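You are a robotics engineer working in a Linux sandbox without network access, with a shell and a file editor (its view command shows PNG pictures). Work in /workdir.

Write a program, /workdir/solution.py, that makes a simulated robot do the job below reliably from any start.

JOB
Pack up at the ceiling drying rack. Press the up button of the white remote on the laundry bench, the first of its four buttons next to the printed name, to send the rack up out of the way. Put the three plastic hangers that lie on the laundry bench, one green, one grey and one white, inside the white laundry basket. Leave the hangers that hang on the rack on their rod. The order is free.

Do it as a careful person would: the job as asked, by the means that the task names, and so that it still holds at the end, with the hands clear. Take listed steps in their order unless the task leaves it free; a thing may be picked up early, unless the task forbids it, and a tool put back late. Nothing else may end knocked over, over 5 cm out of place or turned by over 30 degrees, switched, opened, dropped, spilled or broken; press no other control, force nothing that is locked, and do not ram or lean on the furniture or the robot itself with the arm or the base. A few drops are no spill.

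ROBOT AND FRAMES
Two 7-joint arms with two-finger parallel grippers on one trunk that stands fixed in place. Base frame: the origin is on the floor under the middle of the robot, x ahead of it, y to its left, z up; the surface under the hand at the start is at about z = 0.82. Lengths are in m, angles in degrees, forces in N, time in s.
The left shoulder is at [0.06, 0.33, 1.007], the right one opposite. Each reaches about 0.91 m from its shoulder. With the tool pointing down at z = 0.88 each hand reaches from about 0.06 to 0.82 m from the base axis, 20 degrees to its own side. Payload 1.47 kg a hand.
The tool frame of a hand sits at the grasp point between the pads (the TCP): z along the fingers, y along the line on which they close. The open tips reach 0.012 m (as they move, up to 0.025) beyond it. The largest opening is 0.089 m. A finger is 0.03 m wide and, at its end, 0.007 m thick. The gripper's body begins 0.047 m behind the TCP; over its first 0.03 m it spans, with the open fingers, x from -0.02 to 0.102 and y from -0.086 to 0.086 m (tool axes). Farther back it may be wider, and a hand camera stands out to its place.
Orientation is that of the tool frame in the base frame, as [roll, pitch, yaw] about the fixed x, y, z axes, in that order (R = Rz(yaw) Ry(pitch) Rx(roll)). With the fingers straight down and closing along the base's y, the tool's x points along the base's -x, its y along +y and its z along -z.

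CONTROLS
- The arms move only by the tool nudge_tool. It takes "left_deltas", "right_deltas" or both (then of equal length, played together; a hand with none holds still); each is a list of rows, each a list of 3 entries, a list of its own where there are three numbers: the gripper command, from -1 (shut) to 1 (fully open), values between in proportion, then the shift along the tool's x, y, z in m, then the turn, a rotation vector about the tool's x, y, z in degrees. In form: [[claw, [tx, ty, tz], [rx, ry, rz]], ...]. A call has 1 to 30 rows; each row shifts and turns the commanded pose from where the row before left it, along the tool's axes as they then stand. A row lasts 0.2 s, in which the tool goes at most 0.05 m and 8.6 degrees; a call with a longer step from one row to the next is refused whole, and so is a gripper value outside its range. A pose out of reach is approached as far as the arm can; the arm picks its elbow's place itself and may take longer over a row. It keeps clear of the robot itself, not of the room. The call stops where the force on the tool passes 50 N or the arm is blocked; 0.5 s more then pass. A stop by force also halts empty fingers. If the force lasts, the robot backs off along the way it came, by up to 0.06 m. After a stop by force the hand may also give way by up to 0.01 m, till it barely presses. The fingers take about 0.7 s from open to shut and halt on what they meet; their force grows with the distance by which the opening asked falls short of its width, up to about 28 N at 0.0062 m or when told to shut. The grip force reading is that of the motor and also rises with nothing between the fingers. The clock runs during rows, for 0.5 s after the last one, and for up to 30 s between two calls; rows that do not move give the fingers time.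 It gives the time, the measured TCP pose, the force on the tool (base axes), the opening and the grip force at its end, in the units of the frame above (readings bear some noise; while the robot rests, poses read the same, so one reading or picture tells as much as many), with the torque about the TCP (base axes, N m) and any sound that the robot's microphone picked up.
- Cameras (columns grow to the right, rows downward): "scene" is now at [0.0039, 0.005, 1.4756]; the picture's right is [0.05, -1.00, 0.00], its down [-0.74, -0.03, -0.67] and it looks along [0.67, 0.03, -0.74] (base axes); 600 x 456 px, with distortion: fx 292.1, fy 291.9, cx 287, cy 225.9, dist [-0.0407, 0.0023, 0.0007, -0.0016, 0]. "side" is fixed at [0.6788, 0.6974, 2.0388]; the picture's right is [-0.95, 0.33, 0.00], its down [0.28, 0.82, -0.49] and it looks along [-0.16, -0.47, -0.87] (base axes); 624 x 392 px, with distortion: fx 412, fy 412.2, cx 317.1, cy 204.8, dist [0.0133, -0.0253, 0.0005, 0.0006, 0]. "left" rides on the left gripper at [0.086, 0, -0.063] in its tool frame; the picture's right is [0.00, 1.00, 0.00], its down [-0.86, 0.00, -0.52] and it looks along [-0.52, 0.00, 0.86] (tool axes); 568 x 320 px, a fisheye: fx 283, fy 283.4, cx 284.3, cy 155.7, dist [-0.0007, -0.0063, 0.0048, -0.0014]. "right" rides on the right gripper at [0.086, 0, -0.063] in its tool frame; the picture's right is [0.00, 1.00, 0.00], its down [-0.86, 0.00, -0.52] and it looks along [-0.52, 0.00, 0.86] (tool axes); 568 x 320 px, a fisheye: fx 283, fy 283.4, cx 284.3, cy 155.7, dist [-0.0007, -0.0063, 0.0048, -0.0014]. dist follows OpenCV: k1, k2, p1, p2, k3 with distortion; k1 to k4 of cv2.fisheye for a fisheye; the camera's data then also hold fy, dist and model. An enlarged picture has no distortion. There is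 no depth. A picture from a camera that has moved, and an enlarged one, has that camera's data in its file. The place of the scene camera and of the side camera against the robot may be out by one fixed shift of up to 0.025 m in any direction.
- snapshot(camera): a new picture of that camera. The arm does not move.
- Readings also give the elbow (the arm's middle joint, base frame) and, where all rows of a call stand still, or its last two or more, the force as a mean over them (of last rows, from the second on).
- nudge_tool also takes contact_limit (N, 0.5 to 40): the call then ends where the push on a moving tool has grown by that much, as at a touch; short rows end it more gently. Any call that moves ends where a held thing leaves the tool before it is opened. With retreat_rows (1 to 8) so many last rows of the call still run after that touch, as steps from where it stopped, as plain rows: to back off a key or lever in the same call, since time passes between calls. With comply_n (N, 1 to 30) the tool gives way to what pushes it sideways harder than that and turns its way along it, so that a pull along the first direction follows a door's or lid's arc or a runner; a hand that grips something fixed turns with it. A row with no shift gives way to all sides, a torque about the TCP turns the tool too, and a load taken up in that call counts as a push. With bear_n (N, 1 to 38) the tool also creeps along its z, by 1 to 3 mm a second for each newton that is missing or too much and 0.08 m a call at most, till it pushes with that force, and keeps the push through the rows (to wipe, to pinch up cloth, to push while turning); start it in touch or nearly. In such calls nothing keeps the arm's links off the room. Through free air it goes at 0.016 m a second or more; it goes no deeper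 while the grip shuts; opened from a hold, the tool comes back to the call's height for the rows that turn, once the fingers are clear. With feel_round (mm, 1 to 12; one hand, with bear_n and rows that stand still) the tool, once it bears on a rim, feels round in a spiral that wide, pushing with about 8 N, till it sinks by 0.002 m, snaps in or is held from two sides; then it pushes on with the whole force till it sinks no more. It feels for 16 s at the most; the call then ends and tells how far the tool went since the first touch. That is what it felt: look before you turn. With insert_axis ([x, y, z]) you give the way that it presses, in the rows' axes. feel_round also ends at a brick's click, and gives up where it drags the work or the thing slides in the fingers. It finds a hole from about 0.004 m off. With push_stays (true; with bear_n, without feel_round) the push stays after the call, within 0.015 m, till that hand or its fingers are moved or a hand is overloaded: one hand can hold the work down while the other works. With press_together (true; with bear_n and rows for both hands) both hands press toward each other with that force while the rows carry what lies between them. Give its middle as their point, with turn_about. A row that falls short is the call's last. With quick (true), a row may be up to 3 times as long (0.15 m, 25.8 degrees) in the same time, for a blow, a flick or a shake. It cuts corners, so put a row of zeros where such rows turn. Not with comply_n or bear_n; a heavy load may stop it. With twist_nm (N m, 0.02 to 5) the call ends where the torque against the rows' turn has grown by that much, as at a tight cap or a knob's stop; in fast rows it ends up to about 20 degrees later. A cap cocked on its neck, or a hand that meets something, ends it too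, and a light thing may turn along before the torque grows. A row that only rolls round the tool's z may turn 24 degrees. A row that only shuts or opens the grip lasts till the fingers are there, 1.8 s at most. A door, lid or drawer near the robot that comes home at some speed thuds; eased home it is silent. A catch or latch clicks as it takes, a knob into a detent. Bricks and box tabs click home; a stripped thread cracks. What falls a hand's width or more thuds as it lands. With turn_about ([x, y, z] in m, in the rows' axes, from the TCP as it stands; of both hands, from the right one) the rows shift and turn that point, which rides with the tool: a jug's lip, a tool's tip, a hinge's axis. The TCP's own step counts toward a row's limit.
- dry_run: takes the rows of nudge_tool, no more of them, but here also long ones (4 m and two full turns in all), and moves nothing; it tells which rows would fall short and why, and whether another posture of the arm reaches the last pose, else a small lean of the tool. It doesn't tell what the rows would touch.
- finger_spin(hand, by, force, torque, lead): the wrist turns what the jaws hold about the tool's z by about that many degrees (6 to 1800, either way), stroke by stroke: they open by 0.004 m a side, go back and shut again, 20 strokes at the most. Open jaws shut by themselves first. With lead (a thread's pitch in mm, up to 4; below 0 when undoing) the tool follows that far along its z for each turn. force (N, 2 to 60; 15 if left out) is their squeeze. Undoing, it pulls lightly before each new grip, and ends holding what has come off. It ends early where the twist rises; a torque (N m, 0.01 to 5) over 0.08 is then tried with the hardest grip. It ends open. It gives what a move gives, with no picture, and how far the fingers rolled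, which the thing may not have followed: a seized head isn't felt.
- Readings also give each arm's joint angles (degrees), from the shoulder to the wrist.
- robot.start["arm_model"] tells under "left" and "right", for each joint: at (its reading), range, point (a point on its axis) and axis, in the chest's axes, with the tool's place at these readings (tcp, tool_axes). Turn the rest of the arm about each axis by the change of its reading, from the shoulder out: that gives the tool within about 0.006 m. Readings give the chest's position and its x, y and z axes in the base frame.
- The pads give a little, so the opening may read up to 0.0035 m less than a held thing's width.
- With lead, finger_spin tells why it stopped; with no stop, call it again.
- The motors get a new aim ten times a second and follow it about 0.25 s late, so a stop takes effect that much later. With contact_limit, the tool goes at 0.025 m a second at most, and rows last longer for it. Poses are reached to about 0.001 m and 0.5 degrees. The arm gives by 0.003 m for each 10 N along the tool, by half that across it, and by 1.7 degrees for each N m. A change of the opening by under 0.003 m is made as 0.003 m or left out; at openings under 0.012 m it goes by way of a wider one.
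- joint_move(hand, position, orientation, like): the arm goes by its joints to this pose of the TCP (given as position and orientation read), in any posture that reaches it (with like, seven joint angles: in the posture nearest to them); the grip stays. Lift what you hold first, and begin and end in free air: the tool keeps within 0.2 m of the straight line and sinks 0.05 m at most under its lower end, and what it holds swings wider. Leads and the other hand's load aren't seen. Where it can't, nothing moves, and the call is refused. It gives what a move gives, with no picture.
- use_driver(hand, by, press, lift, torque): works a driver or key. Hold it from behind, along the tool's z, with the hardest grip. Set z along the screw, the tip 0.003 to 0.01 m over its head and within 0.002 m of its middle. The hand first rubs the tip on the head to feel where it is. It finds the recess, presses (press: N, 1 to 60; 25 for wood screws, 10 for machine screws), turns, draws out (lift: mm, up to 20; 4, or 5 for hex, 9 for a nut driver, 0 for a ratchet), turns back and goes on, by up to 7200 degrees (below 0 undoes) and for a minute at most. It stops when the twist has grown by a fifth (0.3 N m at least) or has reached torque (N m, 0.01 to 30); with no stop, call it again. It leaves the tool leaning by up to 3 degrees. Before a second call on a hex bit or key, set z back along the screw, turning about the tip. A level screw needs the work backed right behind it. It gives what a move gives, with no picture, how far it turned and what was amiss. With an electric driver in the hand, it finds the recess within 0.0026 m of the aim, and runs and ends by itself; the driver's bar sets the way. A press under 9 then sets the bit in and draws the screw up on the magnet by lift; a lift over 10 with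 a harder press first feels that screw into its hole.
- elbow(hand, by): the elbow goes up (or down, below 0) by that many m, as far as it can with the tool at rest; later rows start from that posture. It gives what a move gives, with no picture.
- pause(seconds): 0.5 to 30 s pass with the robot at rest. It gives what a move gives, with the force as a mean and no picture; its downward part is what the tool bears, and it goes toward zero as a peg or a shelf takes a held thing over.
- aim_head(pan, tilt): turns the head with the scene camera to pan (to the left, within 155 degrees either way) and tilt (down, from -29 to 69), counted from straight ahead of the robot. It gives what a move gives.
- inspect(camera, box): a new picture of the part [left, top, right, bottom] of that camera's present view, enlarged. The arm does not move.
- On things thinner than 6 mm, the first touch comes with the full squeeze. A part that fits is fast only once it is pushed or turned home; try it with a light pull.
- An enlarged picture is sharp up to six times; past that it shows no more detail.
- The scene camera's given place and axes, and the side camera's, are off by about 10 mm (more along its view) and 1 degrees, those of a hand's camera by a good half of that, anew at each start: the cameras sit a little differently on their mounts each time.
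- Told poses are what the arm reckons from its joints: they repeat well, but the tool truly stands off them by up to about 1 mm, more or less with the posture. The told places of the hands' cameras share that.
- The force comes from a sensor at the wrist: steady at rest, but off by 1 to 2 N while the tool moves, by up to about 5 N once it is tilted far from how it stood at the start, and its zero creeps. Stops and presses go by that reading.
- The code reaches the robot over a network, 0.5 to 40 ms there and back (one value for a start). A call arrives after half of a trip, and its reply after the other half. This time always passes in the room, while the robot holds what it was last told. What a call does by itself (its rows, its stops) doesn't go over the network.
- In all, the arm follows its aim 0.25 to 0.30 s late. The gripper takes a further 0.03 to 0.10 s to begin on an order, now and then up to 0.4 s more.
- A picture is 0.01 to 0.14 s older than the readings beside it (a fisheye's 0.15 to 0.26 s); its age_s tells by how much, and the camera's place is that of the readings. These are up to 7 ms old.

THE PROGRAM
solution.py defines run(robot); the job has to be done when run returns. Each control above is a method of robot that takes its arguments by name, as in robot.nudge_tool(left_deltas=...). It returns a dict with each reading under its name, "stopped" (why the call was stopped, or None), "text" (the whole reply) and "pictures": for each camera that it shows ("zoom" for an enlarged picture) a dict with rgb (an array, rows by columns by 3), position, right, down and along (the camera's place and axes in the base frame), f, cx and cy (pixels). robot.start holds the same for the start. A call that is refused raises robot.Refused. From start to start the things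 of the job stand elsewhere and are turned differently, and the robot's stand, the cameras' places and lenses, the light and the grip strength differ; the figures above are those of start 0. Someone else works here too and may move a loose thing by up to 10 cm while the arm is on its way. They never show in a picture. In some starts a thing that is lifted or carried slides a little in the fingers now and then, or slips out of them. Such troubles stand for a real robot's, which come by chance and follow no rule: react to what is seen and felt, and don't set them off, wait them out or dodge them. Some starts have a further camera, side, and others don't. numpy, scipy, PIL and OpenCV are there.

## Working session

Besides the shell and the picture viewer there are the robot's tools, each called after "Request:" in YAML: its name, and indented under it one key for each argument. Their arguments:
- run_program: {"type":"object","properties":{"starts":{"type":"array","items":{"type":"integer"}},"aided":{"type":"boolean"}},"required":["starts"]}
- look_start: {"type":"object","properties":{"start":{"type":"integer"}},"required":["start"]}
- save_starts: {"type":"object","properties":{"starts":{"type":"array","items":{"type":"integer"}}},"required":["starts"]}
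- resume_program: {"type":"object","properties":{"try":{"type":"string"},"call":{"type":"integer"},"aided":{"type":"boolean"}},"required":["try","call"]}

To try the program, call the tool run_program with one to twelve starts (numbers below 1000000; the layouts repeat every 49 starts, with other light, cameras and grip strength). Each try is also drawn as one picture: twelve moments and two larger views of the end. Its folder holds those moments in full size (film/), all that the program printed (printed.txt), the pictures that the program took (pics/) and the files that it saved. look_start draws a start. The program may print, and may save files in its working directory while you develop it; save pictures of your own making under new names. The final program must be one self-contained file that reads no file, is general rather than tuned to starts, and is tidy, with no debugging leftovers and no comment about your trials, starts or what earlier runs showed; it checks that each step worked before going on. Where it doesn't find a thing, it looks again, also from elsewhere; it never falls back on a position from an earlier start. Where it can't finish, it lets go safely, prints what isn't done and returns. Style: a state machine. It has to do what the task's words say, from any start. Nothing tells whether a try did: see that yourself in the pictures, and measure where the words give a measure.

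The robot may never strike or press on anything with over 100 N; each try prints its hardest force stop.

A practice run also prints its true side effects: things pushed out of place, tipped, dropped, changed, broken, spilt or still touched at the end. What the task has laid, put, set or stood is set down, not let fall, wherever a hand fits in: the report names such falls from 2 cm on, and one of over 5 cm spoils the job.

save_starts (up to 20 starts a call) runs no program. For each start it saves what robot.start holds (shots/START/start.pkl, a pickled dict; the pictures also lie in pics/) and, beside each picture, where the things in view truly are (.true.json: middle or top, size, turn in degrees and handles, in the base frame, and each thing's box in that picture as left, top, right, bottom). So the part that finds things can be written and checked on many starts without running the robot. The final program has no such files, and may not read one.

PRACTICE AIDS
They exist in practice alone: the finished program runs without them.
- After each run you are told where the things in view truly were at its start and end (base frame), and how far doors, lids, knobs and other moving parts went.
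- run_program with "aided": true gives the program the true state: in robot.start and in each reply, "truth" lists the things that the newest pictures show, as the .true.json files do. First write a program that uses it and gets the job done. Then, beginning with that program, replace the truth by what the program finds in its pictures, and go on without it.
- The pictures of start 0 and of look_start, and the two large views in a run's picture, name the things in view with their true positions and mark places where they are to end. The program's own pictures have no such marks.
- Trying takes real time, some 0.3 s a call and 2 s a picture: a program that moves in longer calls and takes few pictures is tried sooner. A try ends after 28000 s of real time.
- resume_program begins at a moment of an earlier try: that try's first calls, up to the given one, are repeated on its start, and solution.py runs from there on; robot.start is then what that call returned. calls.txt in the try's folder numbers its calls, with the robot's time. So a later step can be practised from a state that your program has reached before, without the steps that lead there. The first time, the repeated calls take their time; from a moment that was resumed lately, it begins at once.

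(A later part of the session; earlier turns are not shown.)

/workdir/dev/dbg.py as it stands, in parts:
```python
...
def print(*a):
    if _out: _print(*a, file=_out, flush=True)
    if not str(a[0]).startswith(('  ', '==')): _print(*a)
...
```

```bash
cd /workdir && sed -n 800,1178p solution.py
```

```text
    CLEAR_VIEW = auto()
    FIND_REMOTE = auto()
    AIM_AT_BUTTON = auto()
    PRESS_BUTTON = auto()
    WATCH_RACK = auto()
    FIND_HANGER = auto()
    AIM_AT_HANGER = auto()
    GRASP = auto()
    LIFT = auto()
    CARRY = auto()
    SET_DOWN = auto()
    RELEASE = auto()
    RECOVER = auto()
    LOOK_INTO_BASKET = auto()
    WITHDRAW = auto()
    REPORT = auto()


# Poses of the left hand; the right hand's are their mirror images.
BASKET_LOOKOUTS = [pose_of(0.30, 0.17, 1.28, -180 * DEG), pose_of(0.38, 0.24, 1.30, -140 * DEG),
                   pose_of(0.42, 0.15, 1.24, -180 * DEG)]
BENCH_LOOKOUTS = [pose_of(0.45, 0.47, 1.17, 90 * DEG, (15 * DEG, 0)),
                  pose_of(0.58, 0.50, 1.12, 90 * DEG, (15 * DEG, 0)),
                  pose_of(0.30, 0.28, 1.20, 90 * DEG, (10 * DEG, 0))]
BENCH_GAZE, RACK_GAZE = {"pan": 0, "tilt": 48}, {"pan": 0, "tilt": -10}
RACK_UP_ELEVATION = 25 * DEG
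PRESS_FORCES = (10, 22, 36)
TOUCH_FORCE = 3
EMPTY_GAP, RELEASE_OPENING = 0.002, 0.012
MOST_MISSES = 6  # at one hanger

# How often a state may be entered, and where the job goes on once that is used up.
LIMITS = {State.FIND_BASKET: (len(BASKET_LOOKOUTS), State.CLEAR_VIEW),
          State.FIND_REMOTE: (5, State.FIND_HANGER),
          State.AIM_AT_BUTTON: (12, State.FIND_HANGER),
          State.FIND_HANGER: (25, State.WITHDRAW),
          State.AIM_AT_HANGER: (40, State.WITHDRAW),
          State.WITHDRAW: (1, State.REPORT)}


def for_hand(hand, pose):
    return pose * [1, SIDE[hand], 1, SIDE[hand], SIDE[hand], 1]


class Job:
    """Each state is a method that does its step, checks it and returns the next state."""

    def __init__(self, robot):
        self.body = Body(robot)
        self.visits = Counter()
        self.hand = "left"
        self.basket, self.scene_corrected = NO_BASKET, False
        self.remote, self.rack_is_up = None, False
        self.hanger, self.other_hangers, self.bench_searched = None, [], False
        self.plan, self.held, self.set_down_tries = None, None, 0
        self.misses = []  # the hand's poses at which a pinch came to nothing
        self.laid_at = None  # where the hanger should lie, level, once let go; None if it slipped out
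        self.packed = 0

    def run(self):
        state = State.RAISE_HANDS
        while state is not None:
            while not self.may_enter(state):
                state = LIMITS[state][1]
            self.visits[state] += 1
            try:
                state = getattr(self, state.name.lower())()
            except self.body.robot.Refused as refusal:
                print("The robot refused a call:", refusal)
                state = State.WITHDRAW

    def may_enter(self, state):
        return state not in LIMITS or self.visits[state] < LIMITS[state][0]

    # ------------------------------------------------------------ moves and looks that states share

    def travel(self, hand, goal, gap=None):
        """Takes an empty hand to a pose, round the basket. Tells whether it got there."""
        start = self.body.pose(hand)
        if np.abs(goal - start).max() < 0.01 and gap is None:
            return True
        vias = [start, goal]
        planner = Planner(hand, self.basket, max(self.body.gap(hand), gap or 0))
        if planner.worst(np.linspace(start, goal, 20)) < min(planner.worst(vias), 0.02) - 0.005:
            vias = [start, raised(start, max(start[2], CARRY_Z)), raised(goal, max(goal[2], CARRY_Z)), goal]
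        return self.body.move(hand, planner.path(vias), gap)

    def park(self, lookout=BENCH_LOOKOUTS[0]):
        for hand in sorted(HANDS, key=lambda hand: hand != self.hand):
            self.travel(hand, for_hand(hand, lookout))

    def hover(self, hand, pose, height, gap):
        """Takes a hand to a place over the pose, with the other hand out of the way."""
        self.hand = hand
        other = HANDS[1 - HANDS.index(hand)]
        self.travel(other, for_hand(other, BENCH_LOOKOUTS[0]))
        return self.travel(hand, within_reach(hand, raised(pose, pose[2] + height)), gap)

    def bench_views(self, lookouts):
        for lookout in lookouts:
            self.park(lookout)
            self.follow_basket()
            for camera in (*HANDS, "scene"):
                yield without_basket(self.body.view(camera), self.basket)

    def follow_basket(self):
        """Looks whether the basket has been moved, and takes note of where it stands now."""
        if not self.scene_corrected:
            return False
        views = [self.body.view("scene")]
        stays = agreement(views, RIM_OUTLINE, self.basket, "bright", 1.0, 0.5)[0]
        if stays > RIM_PLAIN:
            return False
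        pose, score = find_rim(views, around(self.basket, 0.15), yaws_about(self.basket[3], 45))
        moved = score > max(stays + 0.15, 0.75 * RIM_PLAIN)
        if moved:
            self.basket = pose
        return moved

    def follow_held(self):
        """Looks how the hanger sits in the fingers. Tells whether it was seen there."""
        held, score = find_held(self.body.view(self.hand), self.body.pose(self.hand), self.held)
        if score > HELD_SEEN:
            self.held = held
        return score > HELD_SEEN

    def holds(self):
        return self.held is not None and self.body.gap(self.hand) > EMPTY_GAP

    def path_to_bed(self):
        bed = bed_pose(self.basket, self.plan.bed)
        return carry_path(self.hand, self.basket, self.body.pose(self.hand), self.held, bed)

    def pinch(self):
        return pinch_pose(self.plan, self.hanger, BENCH_Z)

    def let_go(self):
        """Opens the fingers a little and draws them straight up off the hanger."""
        body, hand = self.body, self.hand
        x, y, _, yaw = compose(body.pose(hand), self.held)[:4]
        self.laid_at, self.held = pose_of(x, y, FLOOR_Z, yaw), None
        body.set_gap(hand, body.gap(hand) + RELEASE_OPENING)
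        body.move_to_height(hand, body.pose(hand)[2] + 0.04, step=0.02)

    # ------------------------------------------------------------ states: getting ready

    def raise_hands(self):
        """A hand that is as low as the basket first draws gently away to its own side."""
        for hand in HANDS:
            aside = self.body.pose(hand) + for_hand(hand, pose_of(0, 0.15, 0))
            if aside[2] < CARRY_Z:
                self.body.move(hand, [aside, raised(aside, BASKET_LOOKOUTS[0][2])], step=0.008)
        self.body.call("aim_head", **BENCH_GAZE)
        return State.FIND_BASKET

    def find_basket(self):
        body = self.body
        for hand in HANDS:
            body.move(hand, for_hand(hand, BASKET_LOOKOUTS[self.visits[State.FIND_BASKET] - 1]), gap=FULL_GAP)
        views = [body.calibrated_view(hand) for hand in HANDS]
        basket, score = find_rim(views, BASKET_AREA, yaws_about(0, 90))
        if score < RIM_SEEN:
            return State.FIND_BASKET
        self.basket = basket
        return State.CLEAR_VIEW if min(body.finger_scores.values()) > FINGERS_SEEN else State.FIND_BASKET

    def clear_view(self):
        """Parks the hands, and takes the scene camera's true place from where it shows the basket."""
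        body = self.body
        for hand in HANDS:
            self.travel(hand, for_hand(hand, BENCH_LOOKOUTS[0]), gap=GRASP_GAP)
        if self.basket is not NO_BASKET:
            correction, score = camera_correction(body.raw_view("scene"), RIM_OUTLINE, self.basket, 0.007, 0.015)
            if score > RIM_PLAIN:
                body.corrections["scene"], self.scene_corrected = correction, True
        return State.FIND_REMOTE

    # ------------------------------------------------------------ states: the rack

    def find_remote(self):
        for view in self.bench_views(np.roll(BENCH_LOOKOUTS, self.visits[State.FIND_REMOTE], axis=0)):
            remote, score = find_remote(view, BENCH_AREA)
            if score > REMOTE_SEEN:
                self.remote = remote
                return State.AIM_AT_BUTTON
        return State.FIND_HANGER

    def aim_at_button(self):
        for height in (0.07, 0.015):
            arrived = self.hover(*best_press(self.basket, self.remote), height, gap=0.0)
            seen, score = find_remote(self.body.view(self.hand), around(self.remote, 0.13))
            if score < REMOTE_SEEN:
                return State.FIND_REMOTE
            moved, self.remote = offset(REMOTE_OUTLINE.points, seen, self.remote), seen
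            if moved > 0.02 or not arrived:
                return State.AIM_AT_BUTTON
        return State.PRESS_BUTTON

    def press_button(self):
        """Presses ever harder till the button clicks, as long as it is met where it should be."""
        body, hand = self.body, self.hand
        press = within_reach(hand, on_button(self.remote, body.pose(hand)[3]))
        for force in PRESS_FORCES:
            body.move(hand, raised(press, press[2] + 0.005), step=0.004)
            body.move(hand, raised(press, press[2] - 0.003 - 0.0004 * force), step=0.001, contact_limit=force)
            met, clicked = abs(body.pose(hand)[2] - press[2]) < 0.006, "click" in str(body.readings.get("heard"))
            if clicked or not met:
                break
        body.move_to_height(hand, press[2] + 0.03)
        return State.WATCH_RACK if clicked or met else State.AIM_AT_BUTTON

    def watch_rack(self):
        """Waits till the rack's rod stands still, and sees how high it is then."""
        body = self.body
        self.park()
        body.call("aim_head", **RACK_GAZE)
        elevation = lowest_rod_elevation(body.view("scene"))
        for _ in range(8):
            body.call("pause", seconds=6)
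            before, elevation = elevation, lowest_rod_elevation(body.view("scene"))
            if abs(elevation - before) < 0.5 * DEG:
                break
        body.call("aim_head", **BENCH_GAZE)
        self.rack_is_up = elevation > RACK_UP_ELEVATION
        if not self.rack_is_up and self.may_enter(State.FIND_REMOTE):
            return State.FIND_REMOTE
        return State.WITHDRAW if self.bench_searched else State.FIND_HANGER

    # ------------------------------------------------------------ states: the hangers

    def find_hanger(self):
        """Of several, one that has come to lie anew goes first, for it may lie on another."""
        def novelty(hanger):
            return min((offset(HANGER_POINTS, hanger, other) for other in self.other_hangers), default=0)

        def misses_at(hanger):
            return sum(np.linalg.norm(miss[:3] - hanger[:3]) < 0.125 for miss in self.misses)

        self.bench_searched = True
        if self.basket is NO_BASKET:
            return State.WATCH_RACK
        in_doubt = self.packed < HANGER_COUNT or self.visits[State.RECOVER] > 0
        for view in self.bench_views(BENCH_LOOKOUTS if in_doubt else BENCH_LOOKOUTS[:1]):
            found = [hanger for hanger in find_hangers(view, BENCH_AREA, BENCH_Z) if has_bars(view, hanger)]
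            self.packed = min(self.packed, max(HANGER_COUNT - len(found), 0))
            worth_trying = [hanger for hanger in found if misses_at(hanger) < MOST_MISSES]
            if worth_trying:
                self.hanger = max(worth_trying, key=novelty)
                self.other_hangers = [hanger for hanger in found if hanger is not self.hanger]
                self.bench_searched = False
                return State.AIM_AT_HANGER
        return State.WATCH_RACK

    def aim_at_hanger(self):
        obstacles = [np.empty((0, 3))] + [to_room(other, HANGER_OUTLINE.points) for other in self.other_hangers]
        if self.remote is not None:
            obstacles.append(to_room(self.remote, REMOTE_OUTLINE.points))
        self.plan = best_grasp(self.basket, self.hanger, np.vstack(obstacles), self.misses)
        arrived = self.hover(self.plan.hand, self.pinch(), HOVER_HEIGHT, GRASP_GAP)
        if self.follow_basket():
            return State.AIM_AT_HANGER
        view = without_basket(self.body.view(self.hand), self.basket)
        found = find_hangers(view, around(self.hanger, 0.12), BENCH_Z, yaws_about(self.hanger[3], 45))
        if not found or not arrived:
            self.misses.append(self.pinch())
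            return State.FIND_HANGER
        expected = self.hanger
        self.hanger = min(found, key=lambda hanger: offset(HANGER_POINTS, hanger, expected))
        return State.GRASP if offset(HANGER_POINTS, self.hanger, expected) < 0.03 else State.AIM_AT_HANGER

    def grasp(self):
        """Feels for the bench with the fingertips, so that they take the bar's whole thickness."""
        body, hand, pinch = self.body, self.hand, self.pinch()
        if body.move(hand, [raised(pinch, pinch[2] + 0.05), raised(pinch, pinch[2] + 0.02)], step=0.025):
            body.move(hand, raised(pinch, pinch[2] - 0.008), step=0.003, contact_limit=TOUCH_FORCE)
        touch = body.pose(hand)[2]
        if touch < pinch[2] + 0.002:
            body.move_to_height(hand, touch + 0.0005)
            body.set_gap(hand, 0.0)
            level = pose_of(*self.hanger[:2], pinch[2] - GRASP_HEIGHT, self.hanger[3])
            self.held, self.set_down_tries = compose(invert(body.pose(hand)), level), 0
            if abs(body.gap(hand) - self.plan.site.width) < 0.3 * self.plan.site.width and self.follow_held():
                return State.LIFT
            if self.holds():
                self.let_go()
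            self.held = None
        self.misses.append(pinch)
        body.move_to_height(hand, pinch[2] + 0.05, step=0.02)
        return State.FIND_HANGER

    def lift(self):
        """Draws the hanger just off the basket's wall, over what lies near, and out from under the rim."""
        body, hand = self.body, self.hand
        start, shift = body.pose(hand), way_out(self.basket, self.hanger)
        to_wall = basket_wall_distance(self.basket, to_room(self.hanger, HANGER_POINTS))[0].min()
        free, out = start + pose_of(*unit(shift) * max(0.015 - to_wall, 0)), start + pose_of(*shift)
        vias = [raised(pose, start[2] + height) for pose, height in ((free, 0.001), (free, 0.035), (out, 0.07))]
        body.move(hand, vias, step=0.015)
        if not self.holds():
            self.misses.append(start)
            return State.RECOVER
        path = self.path_to_bed()
        body.move(hand, path[:high_part(path)[0] + 1])
        return State.CARRY if self.holds() else State.RECOVER

    def carry(self):
        self.follow_basket()
        self.follow_held()
        if self.holds():
            path = self.path_to_bed()
            self.body.move(self.hand, path[:high_part(path)[-1] + 1])
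        return State.SET_DOWN if self.holds() else State.RECOVER

    def set_down(self):
        """Lowers the hanger till it bears on the floor or on the hangers that lie there."""
        body, hand = self.body, self.hand
        self.set_down_tries += 1
        self.follow_basket()
        self.follow_held()
        path = self.path_to_bed()
        if self.holds():
            body.move(hand, path[:-1])
        if self.holds():
            body.move_to_height(hand, path[-1, 2] - 0.01, step=0.004, contact_limit=TOUCH_FORCE)
        if not self.holds():
            return State.RECOVER
        too_high = body.pose(hand)[2] - path[-1, 2] > HANGER_THICKNESS * self.packed + 0.02
        return State.SET_DOWN if too_high and self.set_down_tries < 3 else State.RELEASE

    def release(self):
        self.let_go()
        return State.LOOK_INTO_BASKET

    def recover(self):
        """The fingers stay shut till they are high, or they might take the hanger up from within."""
        pose = self.body.pose(self.hand)
        aside, height = basket_wall_distance(self.basket, compose(pose, self.held)[:3])
        self.laid_at, self.held = None, None
        self.body.move_to_height(self.hand, max(pose[2], min(pose[2] + 0.05, CARRY_Z)))
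        may_be_inside = aside < (0.1 if height > BASKET_HEIGHT else 0)
        return State.LOOK_INTO_BASKET if may_be_inside else State.FIND_HANGER

    def look_into_basket(self):
        """Counts the hanger if it is seen where it was laid or, after a slip, anywhere on the floor."""
        over = pinch_pose(self.plan, bed_pose(self.basket, self.plan.bed), FLOOR_Z)
        self.hover(self.hand, over, CARRY_Z - over[2], None)
        self.follow_basket()
        yaws = np.r_[yaws_about(self.basket[3], 24), yaws_about(self.basket[3] + math.pi, 24)]
        for camera in (self.hand, "scene"):
            view = only_basket_floor(self.body.view(camera), self.basket)
            found = find_hangers(view, around(self.basket, 0.08), FLOOR_Z, yaws)
            if any(self.laid_at is None or offset(HANGER_POINTS, hanger, self.laid_at) < 0.07 for hanger in found):
                self.packed += 1
                break
        return State.FIND_HANGER

    # ------------------------------------------------------------ states: the end

    def withdraw(self):
        """Sets down what a hand still holds, and parks the hands."""
        if self.holds():
            self.body.move_to_height(self.hand, BENCH_Z + TIP_NARROW, step=0.004, contact_limit=TOUCH_FORCE)
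            self.let_go()
        self.park()
        return State.REPORT

    def report(self):
        undone = []
        if not self.rack_is_up:
            undone.append("the rack was not seen to go up" if self.remote is not None else "the remote was not found")
        if self.basket is NO_BASKET:
            undone.append("no upright basket was found, so the hangers still lie on the bench")
        elif self.packed < HANGER_COUNT:
            undone.append(f"only {self.packed} of {HANGER_COUNT} hangers were seen to lie in the basket")
        print("Not done: " + "; ".join(undone) + "." if undone else "The rack is up and the hangers lie in the basket.")


def run(robot):
    Job(robot).run()
```

```bash
cd /workdir && for d in runs/026_*; do echo "== $d"; ls $d | tr '\n' ' '; echo; cat $d/printed.txt; done; ls runs | head -120 | tr '\n' ' '
```

```text
== runs/026_start132
calls.txt film.png printed.txt solution.py 
The rack is up and the hangers lie in the basket.
== runs/026_start133
calls.txt film.png printed.txt solution.py 
The rack is up and the hangers lie in the basket.
== runs/026_start135
calls.txt film.png printed.txt solution.py 
The rack is up and the hangers lie in the basket.
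== runs/026_start136
calls.txt film.png printed.txt solution.py 
The rack is up and the hangers lie in the basket.
== runs/026_start137
calls.txt film.png printed.txt solution.py 
The rack is up and the hangers lie in the basket.
== runs/026_start138
calls.txt film.png printed.txt solution.py 
The rack is up and the hangers lie in the basket.
== runs/026_start139
calls.txt film.png printed.txt solution.py 
The rack is up and the hangers lie in the basket.
== runs/026_start140
calls.txt film.png printed.txt solution.py 
The rack is up and the hangers lie in the basket.
== runs/026_start141
calls.txt film.png printed.txt solution.py 
The rack is up and the hangers lie in the basket.
== runs/026_start142
calls.txt film.png printed.txt solution.py 
The rack is up and the hangers lie in the basket.
== runs/026_start143
calls.txt film.png printed.txt solution.py 
The rack is up and the hangers lie in the basket.
005_start0 006_start0 007_start0 008_start0 009_start0 010_start0 010_start2 010_start7 011_start0 011_start1 011_start2 011_start3 011_start4 011_start5 012_start10 012_start12 012_start13 012_start14 012_start15 012_start7 013_start11 013_start16 013_start17 013_start18 013_start19 013_start2 013_start20 013_start22 013_start3 013_start5 013_start6 013_start9 014_start20 014_start22 014_start23 014_start3 014_start6 014_start8 015_start8 016_start20 016_start23 016_start24 016_start25 016_start26 016_start3 017_start28 017_start29 017_start30 017_start31 017_start34 017_start35 018_start36 018_start37 018_start38 018_start39 018_start40 018_start41 019_start42 019_start43 019_start44 019_start45 020_start100 020_start101 020_start102 020_start46 020_start47 020_start48 020_start98 020_start99 021_start103 021_start104 021_start105 021_start106 021_start107 021_start108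 021_start109 021_start110 021_start111 021_start112 021_start113 021_start114 022_start107 022_start111 022_start118 022_start156 022_start58 022_start69 023_start0 023_start1 023_start2 023_start3 023_start4 023_start5 025_start115 025_start116 025_start117 025_start120 025_start121 025_start122 025_start123 025_start124 025_start126 025_start127 025_start128 025_start129 026_start132 026_start133 026_start135 026_start136 026_start137 026_start138 026_start139 026_start140 026_start141 026_start142 026_start143 
```

View /workdir/runs/021_start106/film.png

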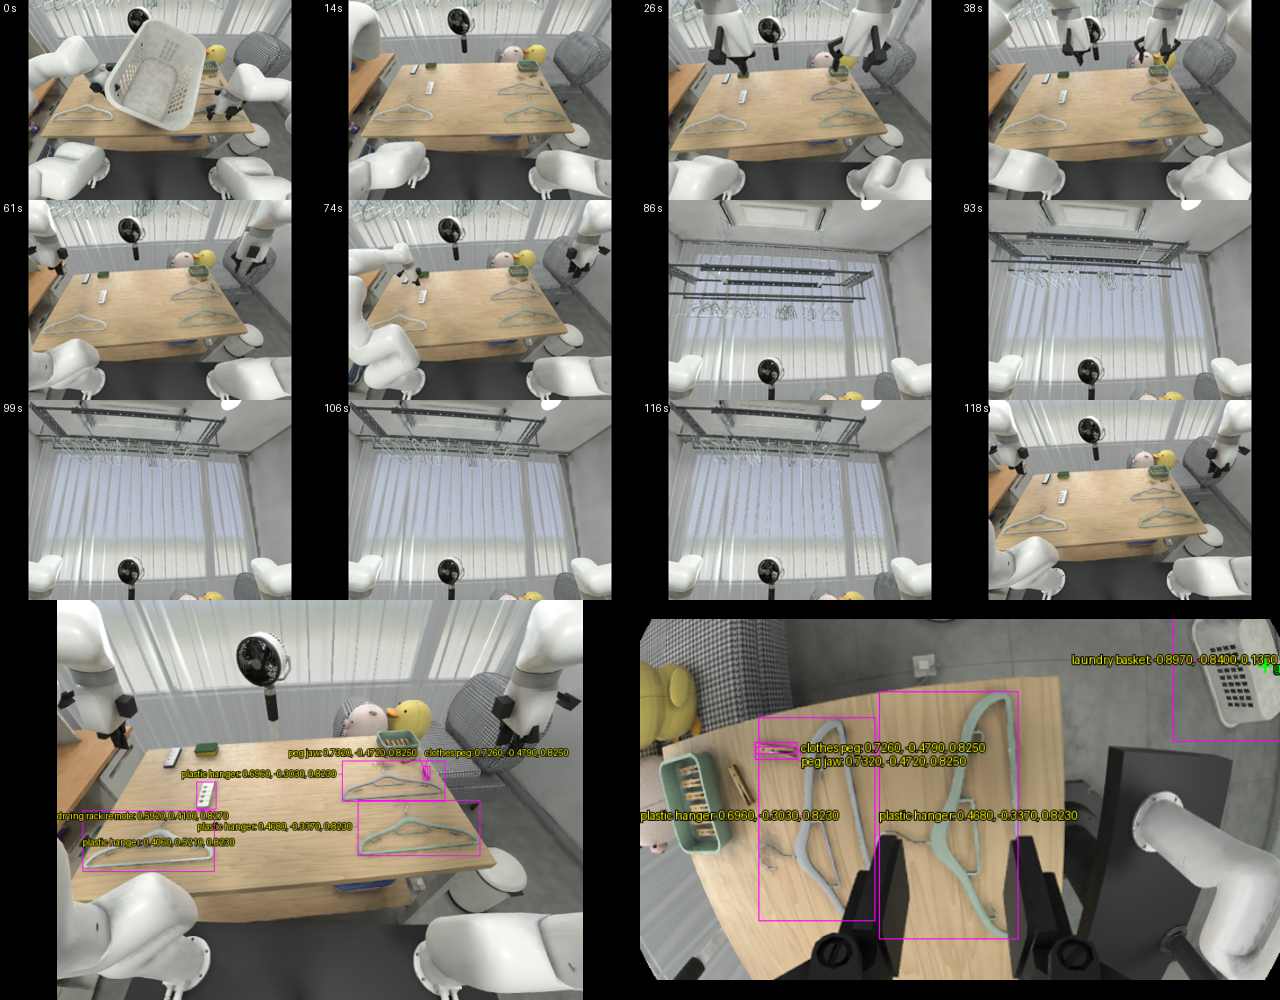

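View /workdir/runs/025_start121/film.png

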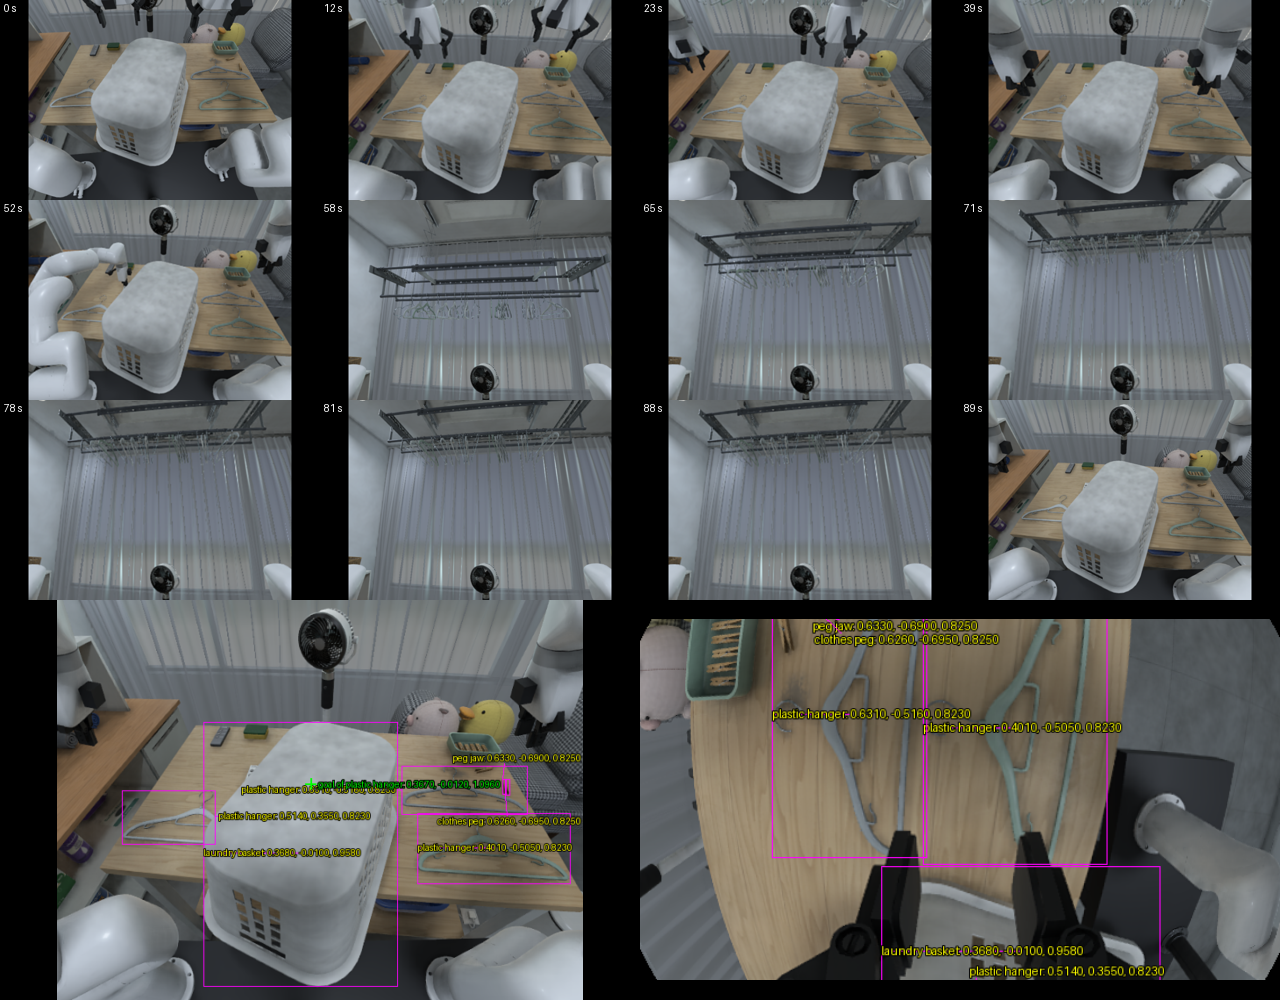

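```bash
cd /workdir && ls shots | tr '\n' ' '; echo; for d in runs/021_start106 runs/025_start121 runs/014_start8 runs/015_start8 runs/014_start23 runs/016_start23; do echo "== $d"; ls $d | tr '\n' ' '; echo; tail -5 $d/printed.txt; done; ls shots/8 shots/8/pics
```

```text
0 1 10 106 107 11 118 12 121 13 14 15 16 17 18 19 2 20 22 23 24 25 26 28 29 3 30 31 34 35 36 37 38 39 4 40 41 42 43 44 45 46 47 48 49 5 50 52 57 58 6 69 7 71 72 8 9 
== runs/021_start106
calls.txt film.png printed.txt solution.py 
Not done: no upright basket was found, so the hangers still lie on the bench.
== runs/025_start121
calls.txt film.png printed.txt solution.py 
Not done: no upright basket was found, so the hangers still lie on the bench.
== runs/014_start8
calls.txt dbg.txt film.png log.pkl printed.txt solution.py 
Not done: the rack was not seen to go up; no upright basket was found, so the hangers still lie on the bench.
== runs/015_start8
calls.txt film.png printed.txt solution.py 
snap None None None None None None None [([-0.935, -0.146, 0.193], -89.0, 43)]
shut 4.3 [0.2062, 0.5599, 1.464] [-53.2, 46.5, 65.2] [-1.2, 0.1, 0.1] 0.0032 None None [([-1.049, -0.148, 0.165], -89.0, 77)]
snap None None None None None None None [([-1.049, -0.148, 0.165], -89.0, 77)]
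pause 5.8 [0.2062, 0.5599, 1.464] [-53.2, 46.5, 65.2] [-1.3, 0.1, 0.1] 0.0032 None None [([-1.049, -0.148, 0.165], -89.0, 77)]
snap None None None None None None None [([-1.049, -0.148, 0.165], -89.0, 77)]
== runs/014_start23
calls.txt dbg.txt film.png log.pkl printed.txt solution.py 
Not done: the rack was not seen to go up; no upright basket was found, so the hangers still lie on the bench.
== runs/016_start23
calls.txt dbg.txt film.png log.pkl printed.txt solution.py 
                                    ~~~~~~^^^^^^^^^^^^^
  File "solution.py", line 1249, in note
    if o and np.abs(np.subtract(o['centre'], t['centre'])[:2]).max() > 0.0015: print('   [%d] SHIFT' % (len(s.log) - 1), n, o['centre'], t['centre'], o['yaw'], t['yaw'])
                                                                                                                                                      ~^^^^^^^
KeyError: 'yaw'
shots/8:
pics
start.pkl

shots/8/pics:
000_left.json
000_left.png
000_left.true.json
000_right.json
000_right.png
000_right.true.json
000_scene.json
000_scene.png
000_scene.true.json
000_side.json
000_side.png
000_side.true.json
```

```bash
cd /workdir && python -c "
import random
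s=random.SystemRandom().sample(range(1000,1000000),24)
print(s[:12],[x%49 for x in s[:12]]);print(s[12:],[x%49 for x in s[12:]])"
```

```text
[317667, 438691, 667325, 95956, 879300, 615021, 60785, 948420, 228905, 471690, 286080, 265317] [0, 43, 43, 14, 44, 22, 25, 25, 26, 16, 18, 31]
[684354, 454448, 630855, 440413, 503375, 69490, 709433, 917714, 289869, 657163, 645798, 799095] [20, 22, 29, 1, 47, 8, 11, 42, 34, 24, 27, 3]
```

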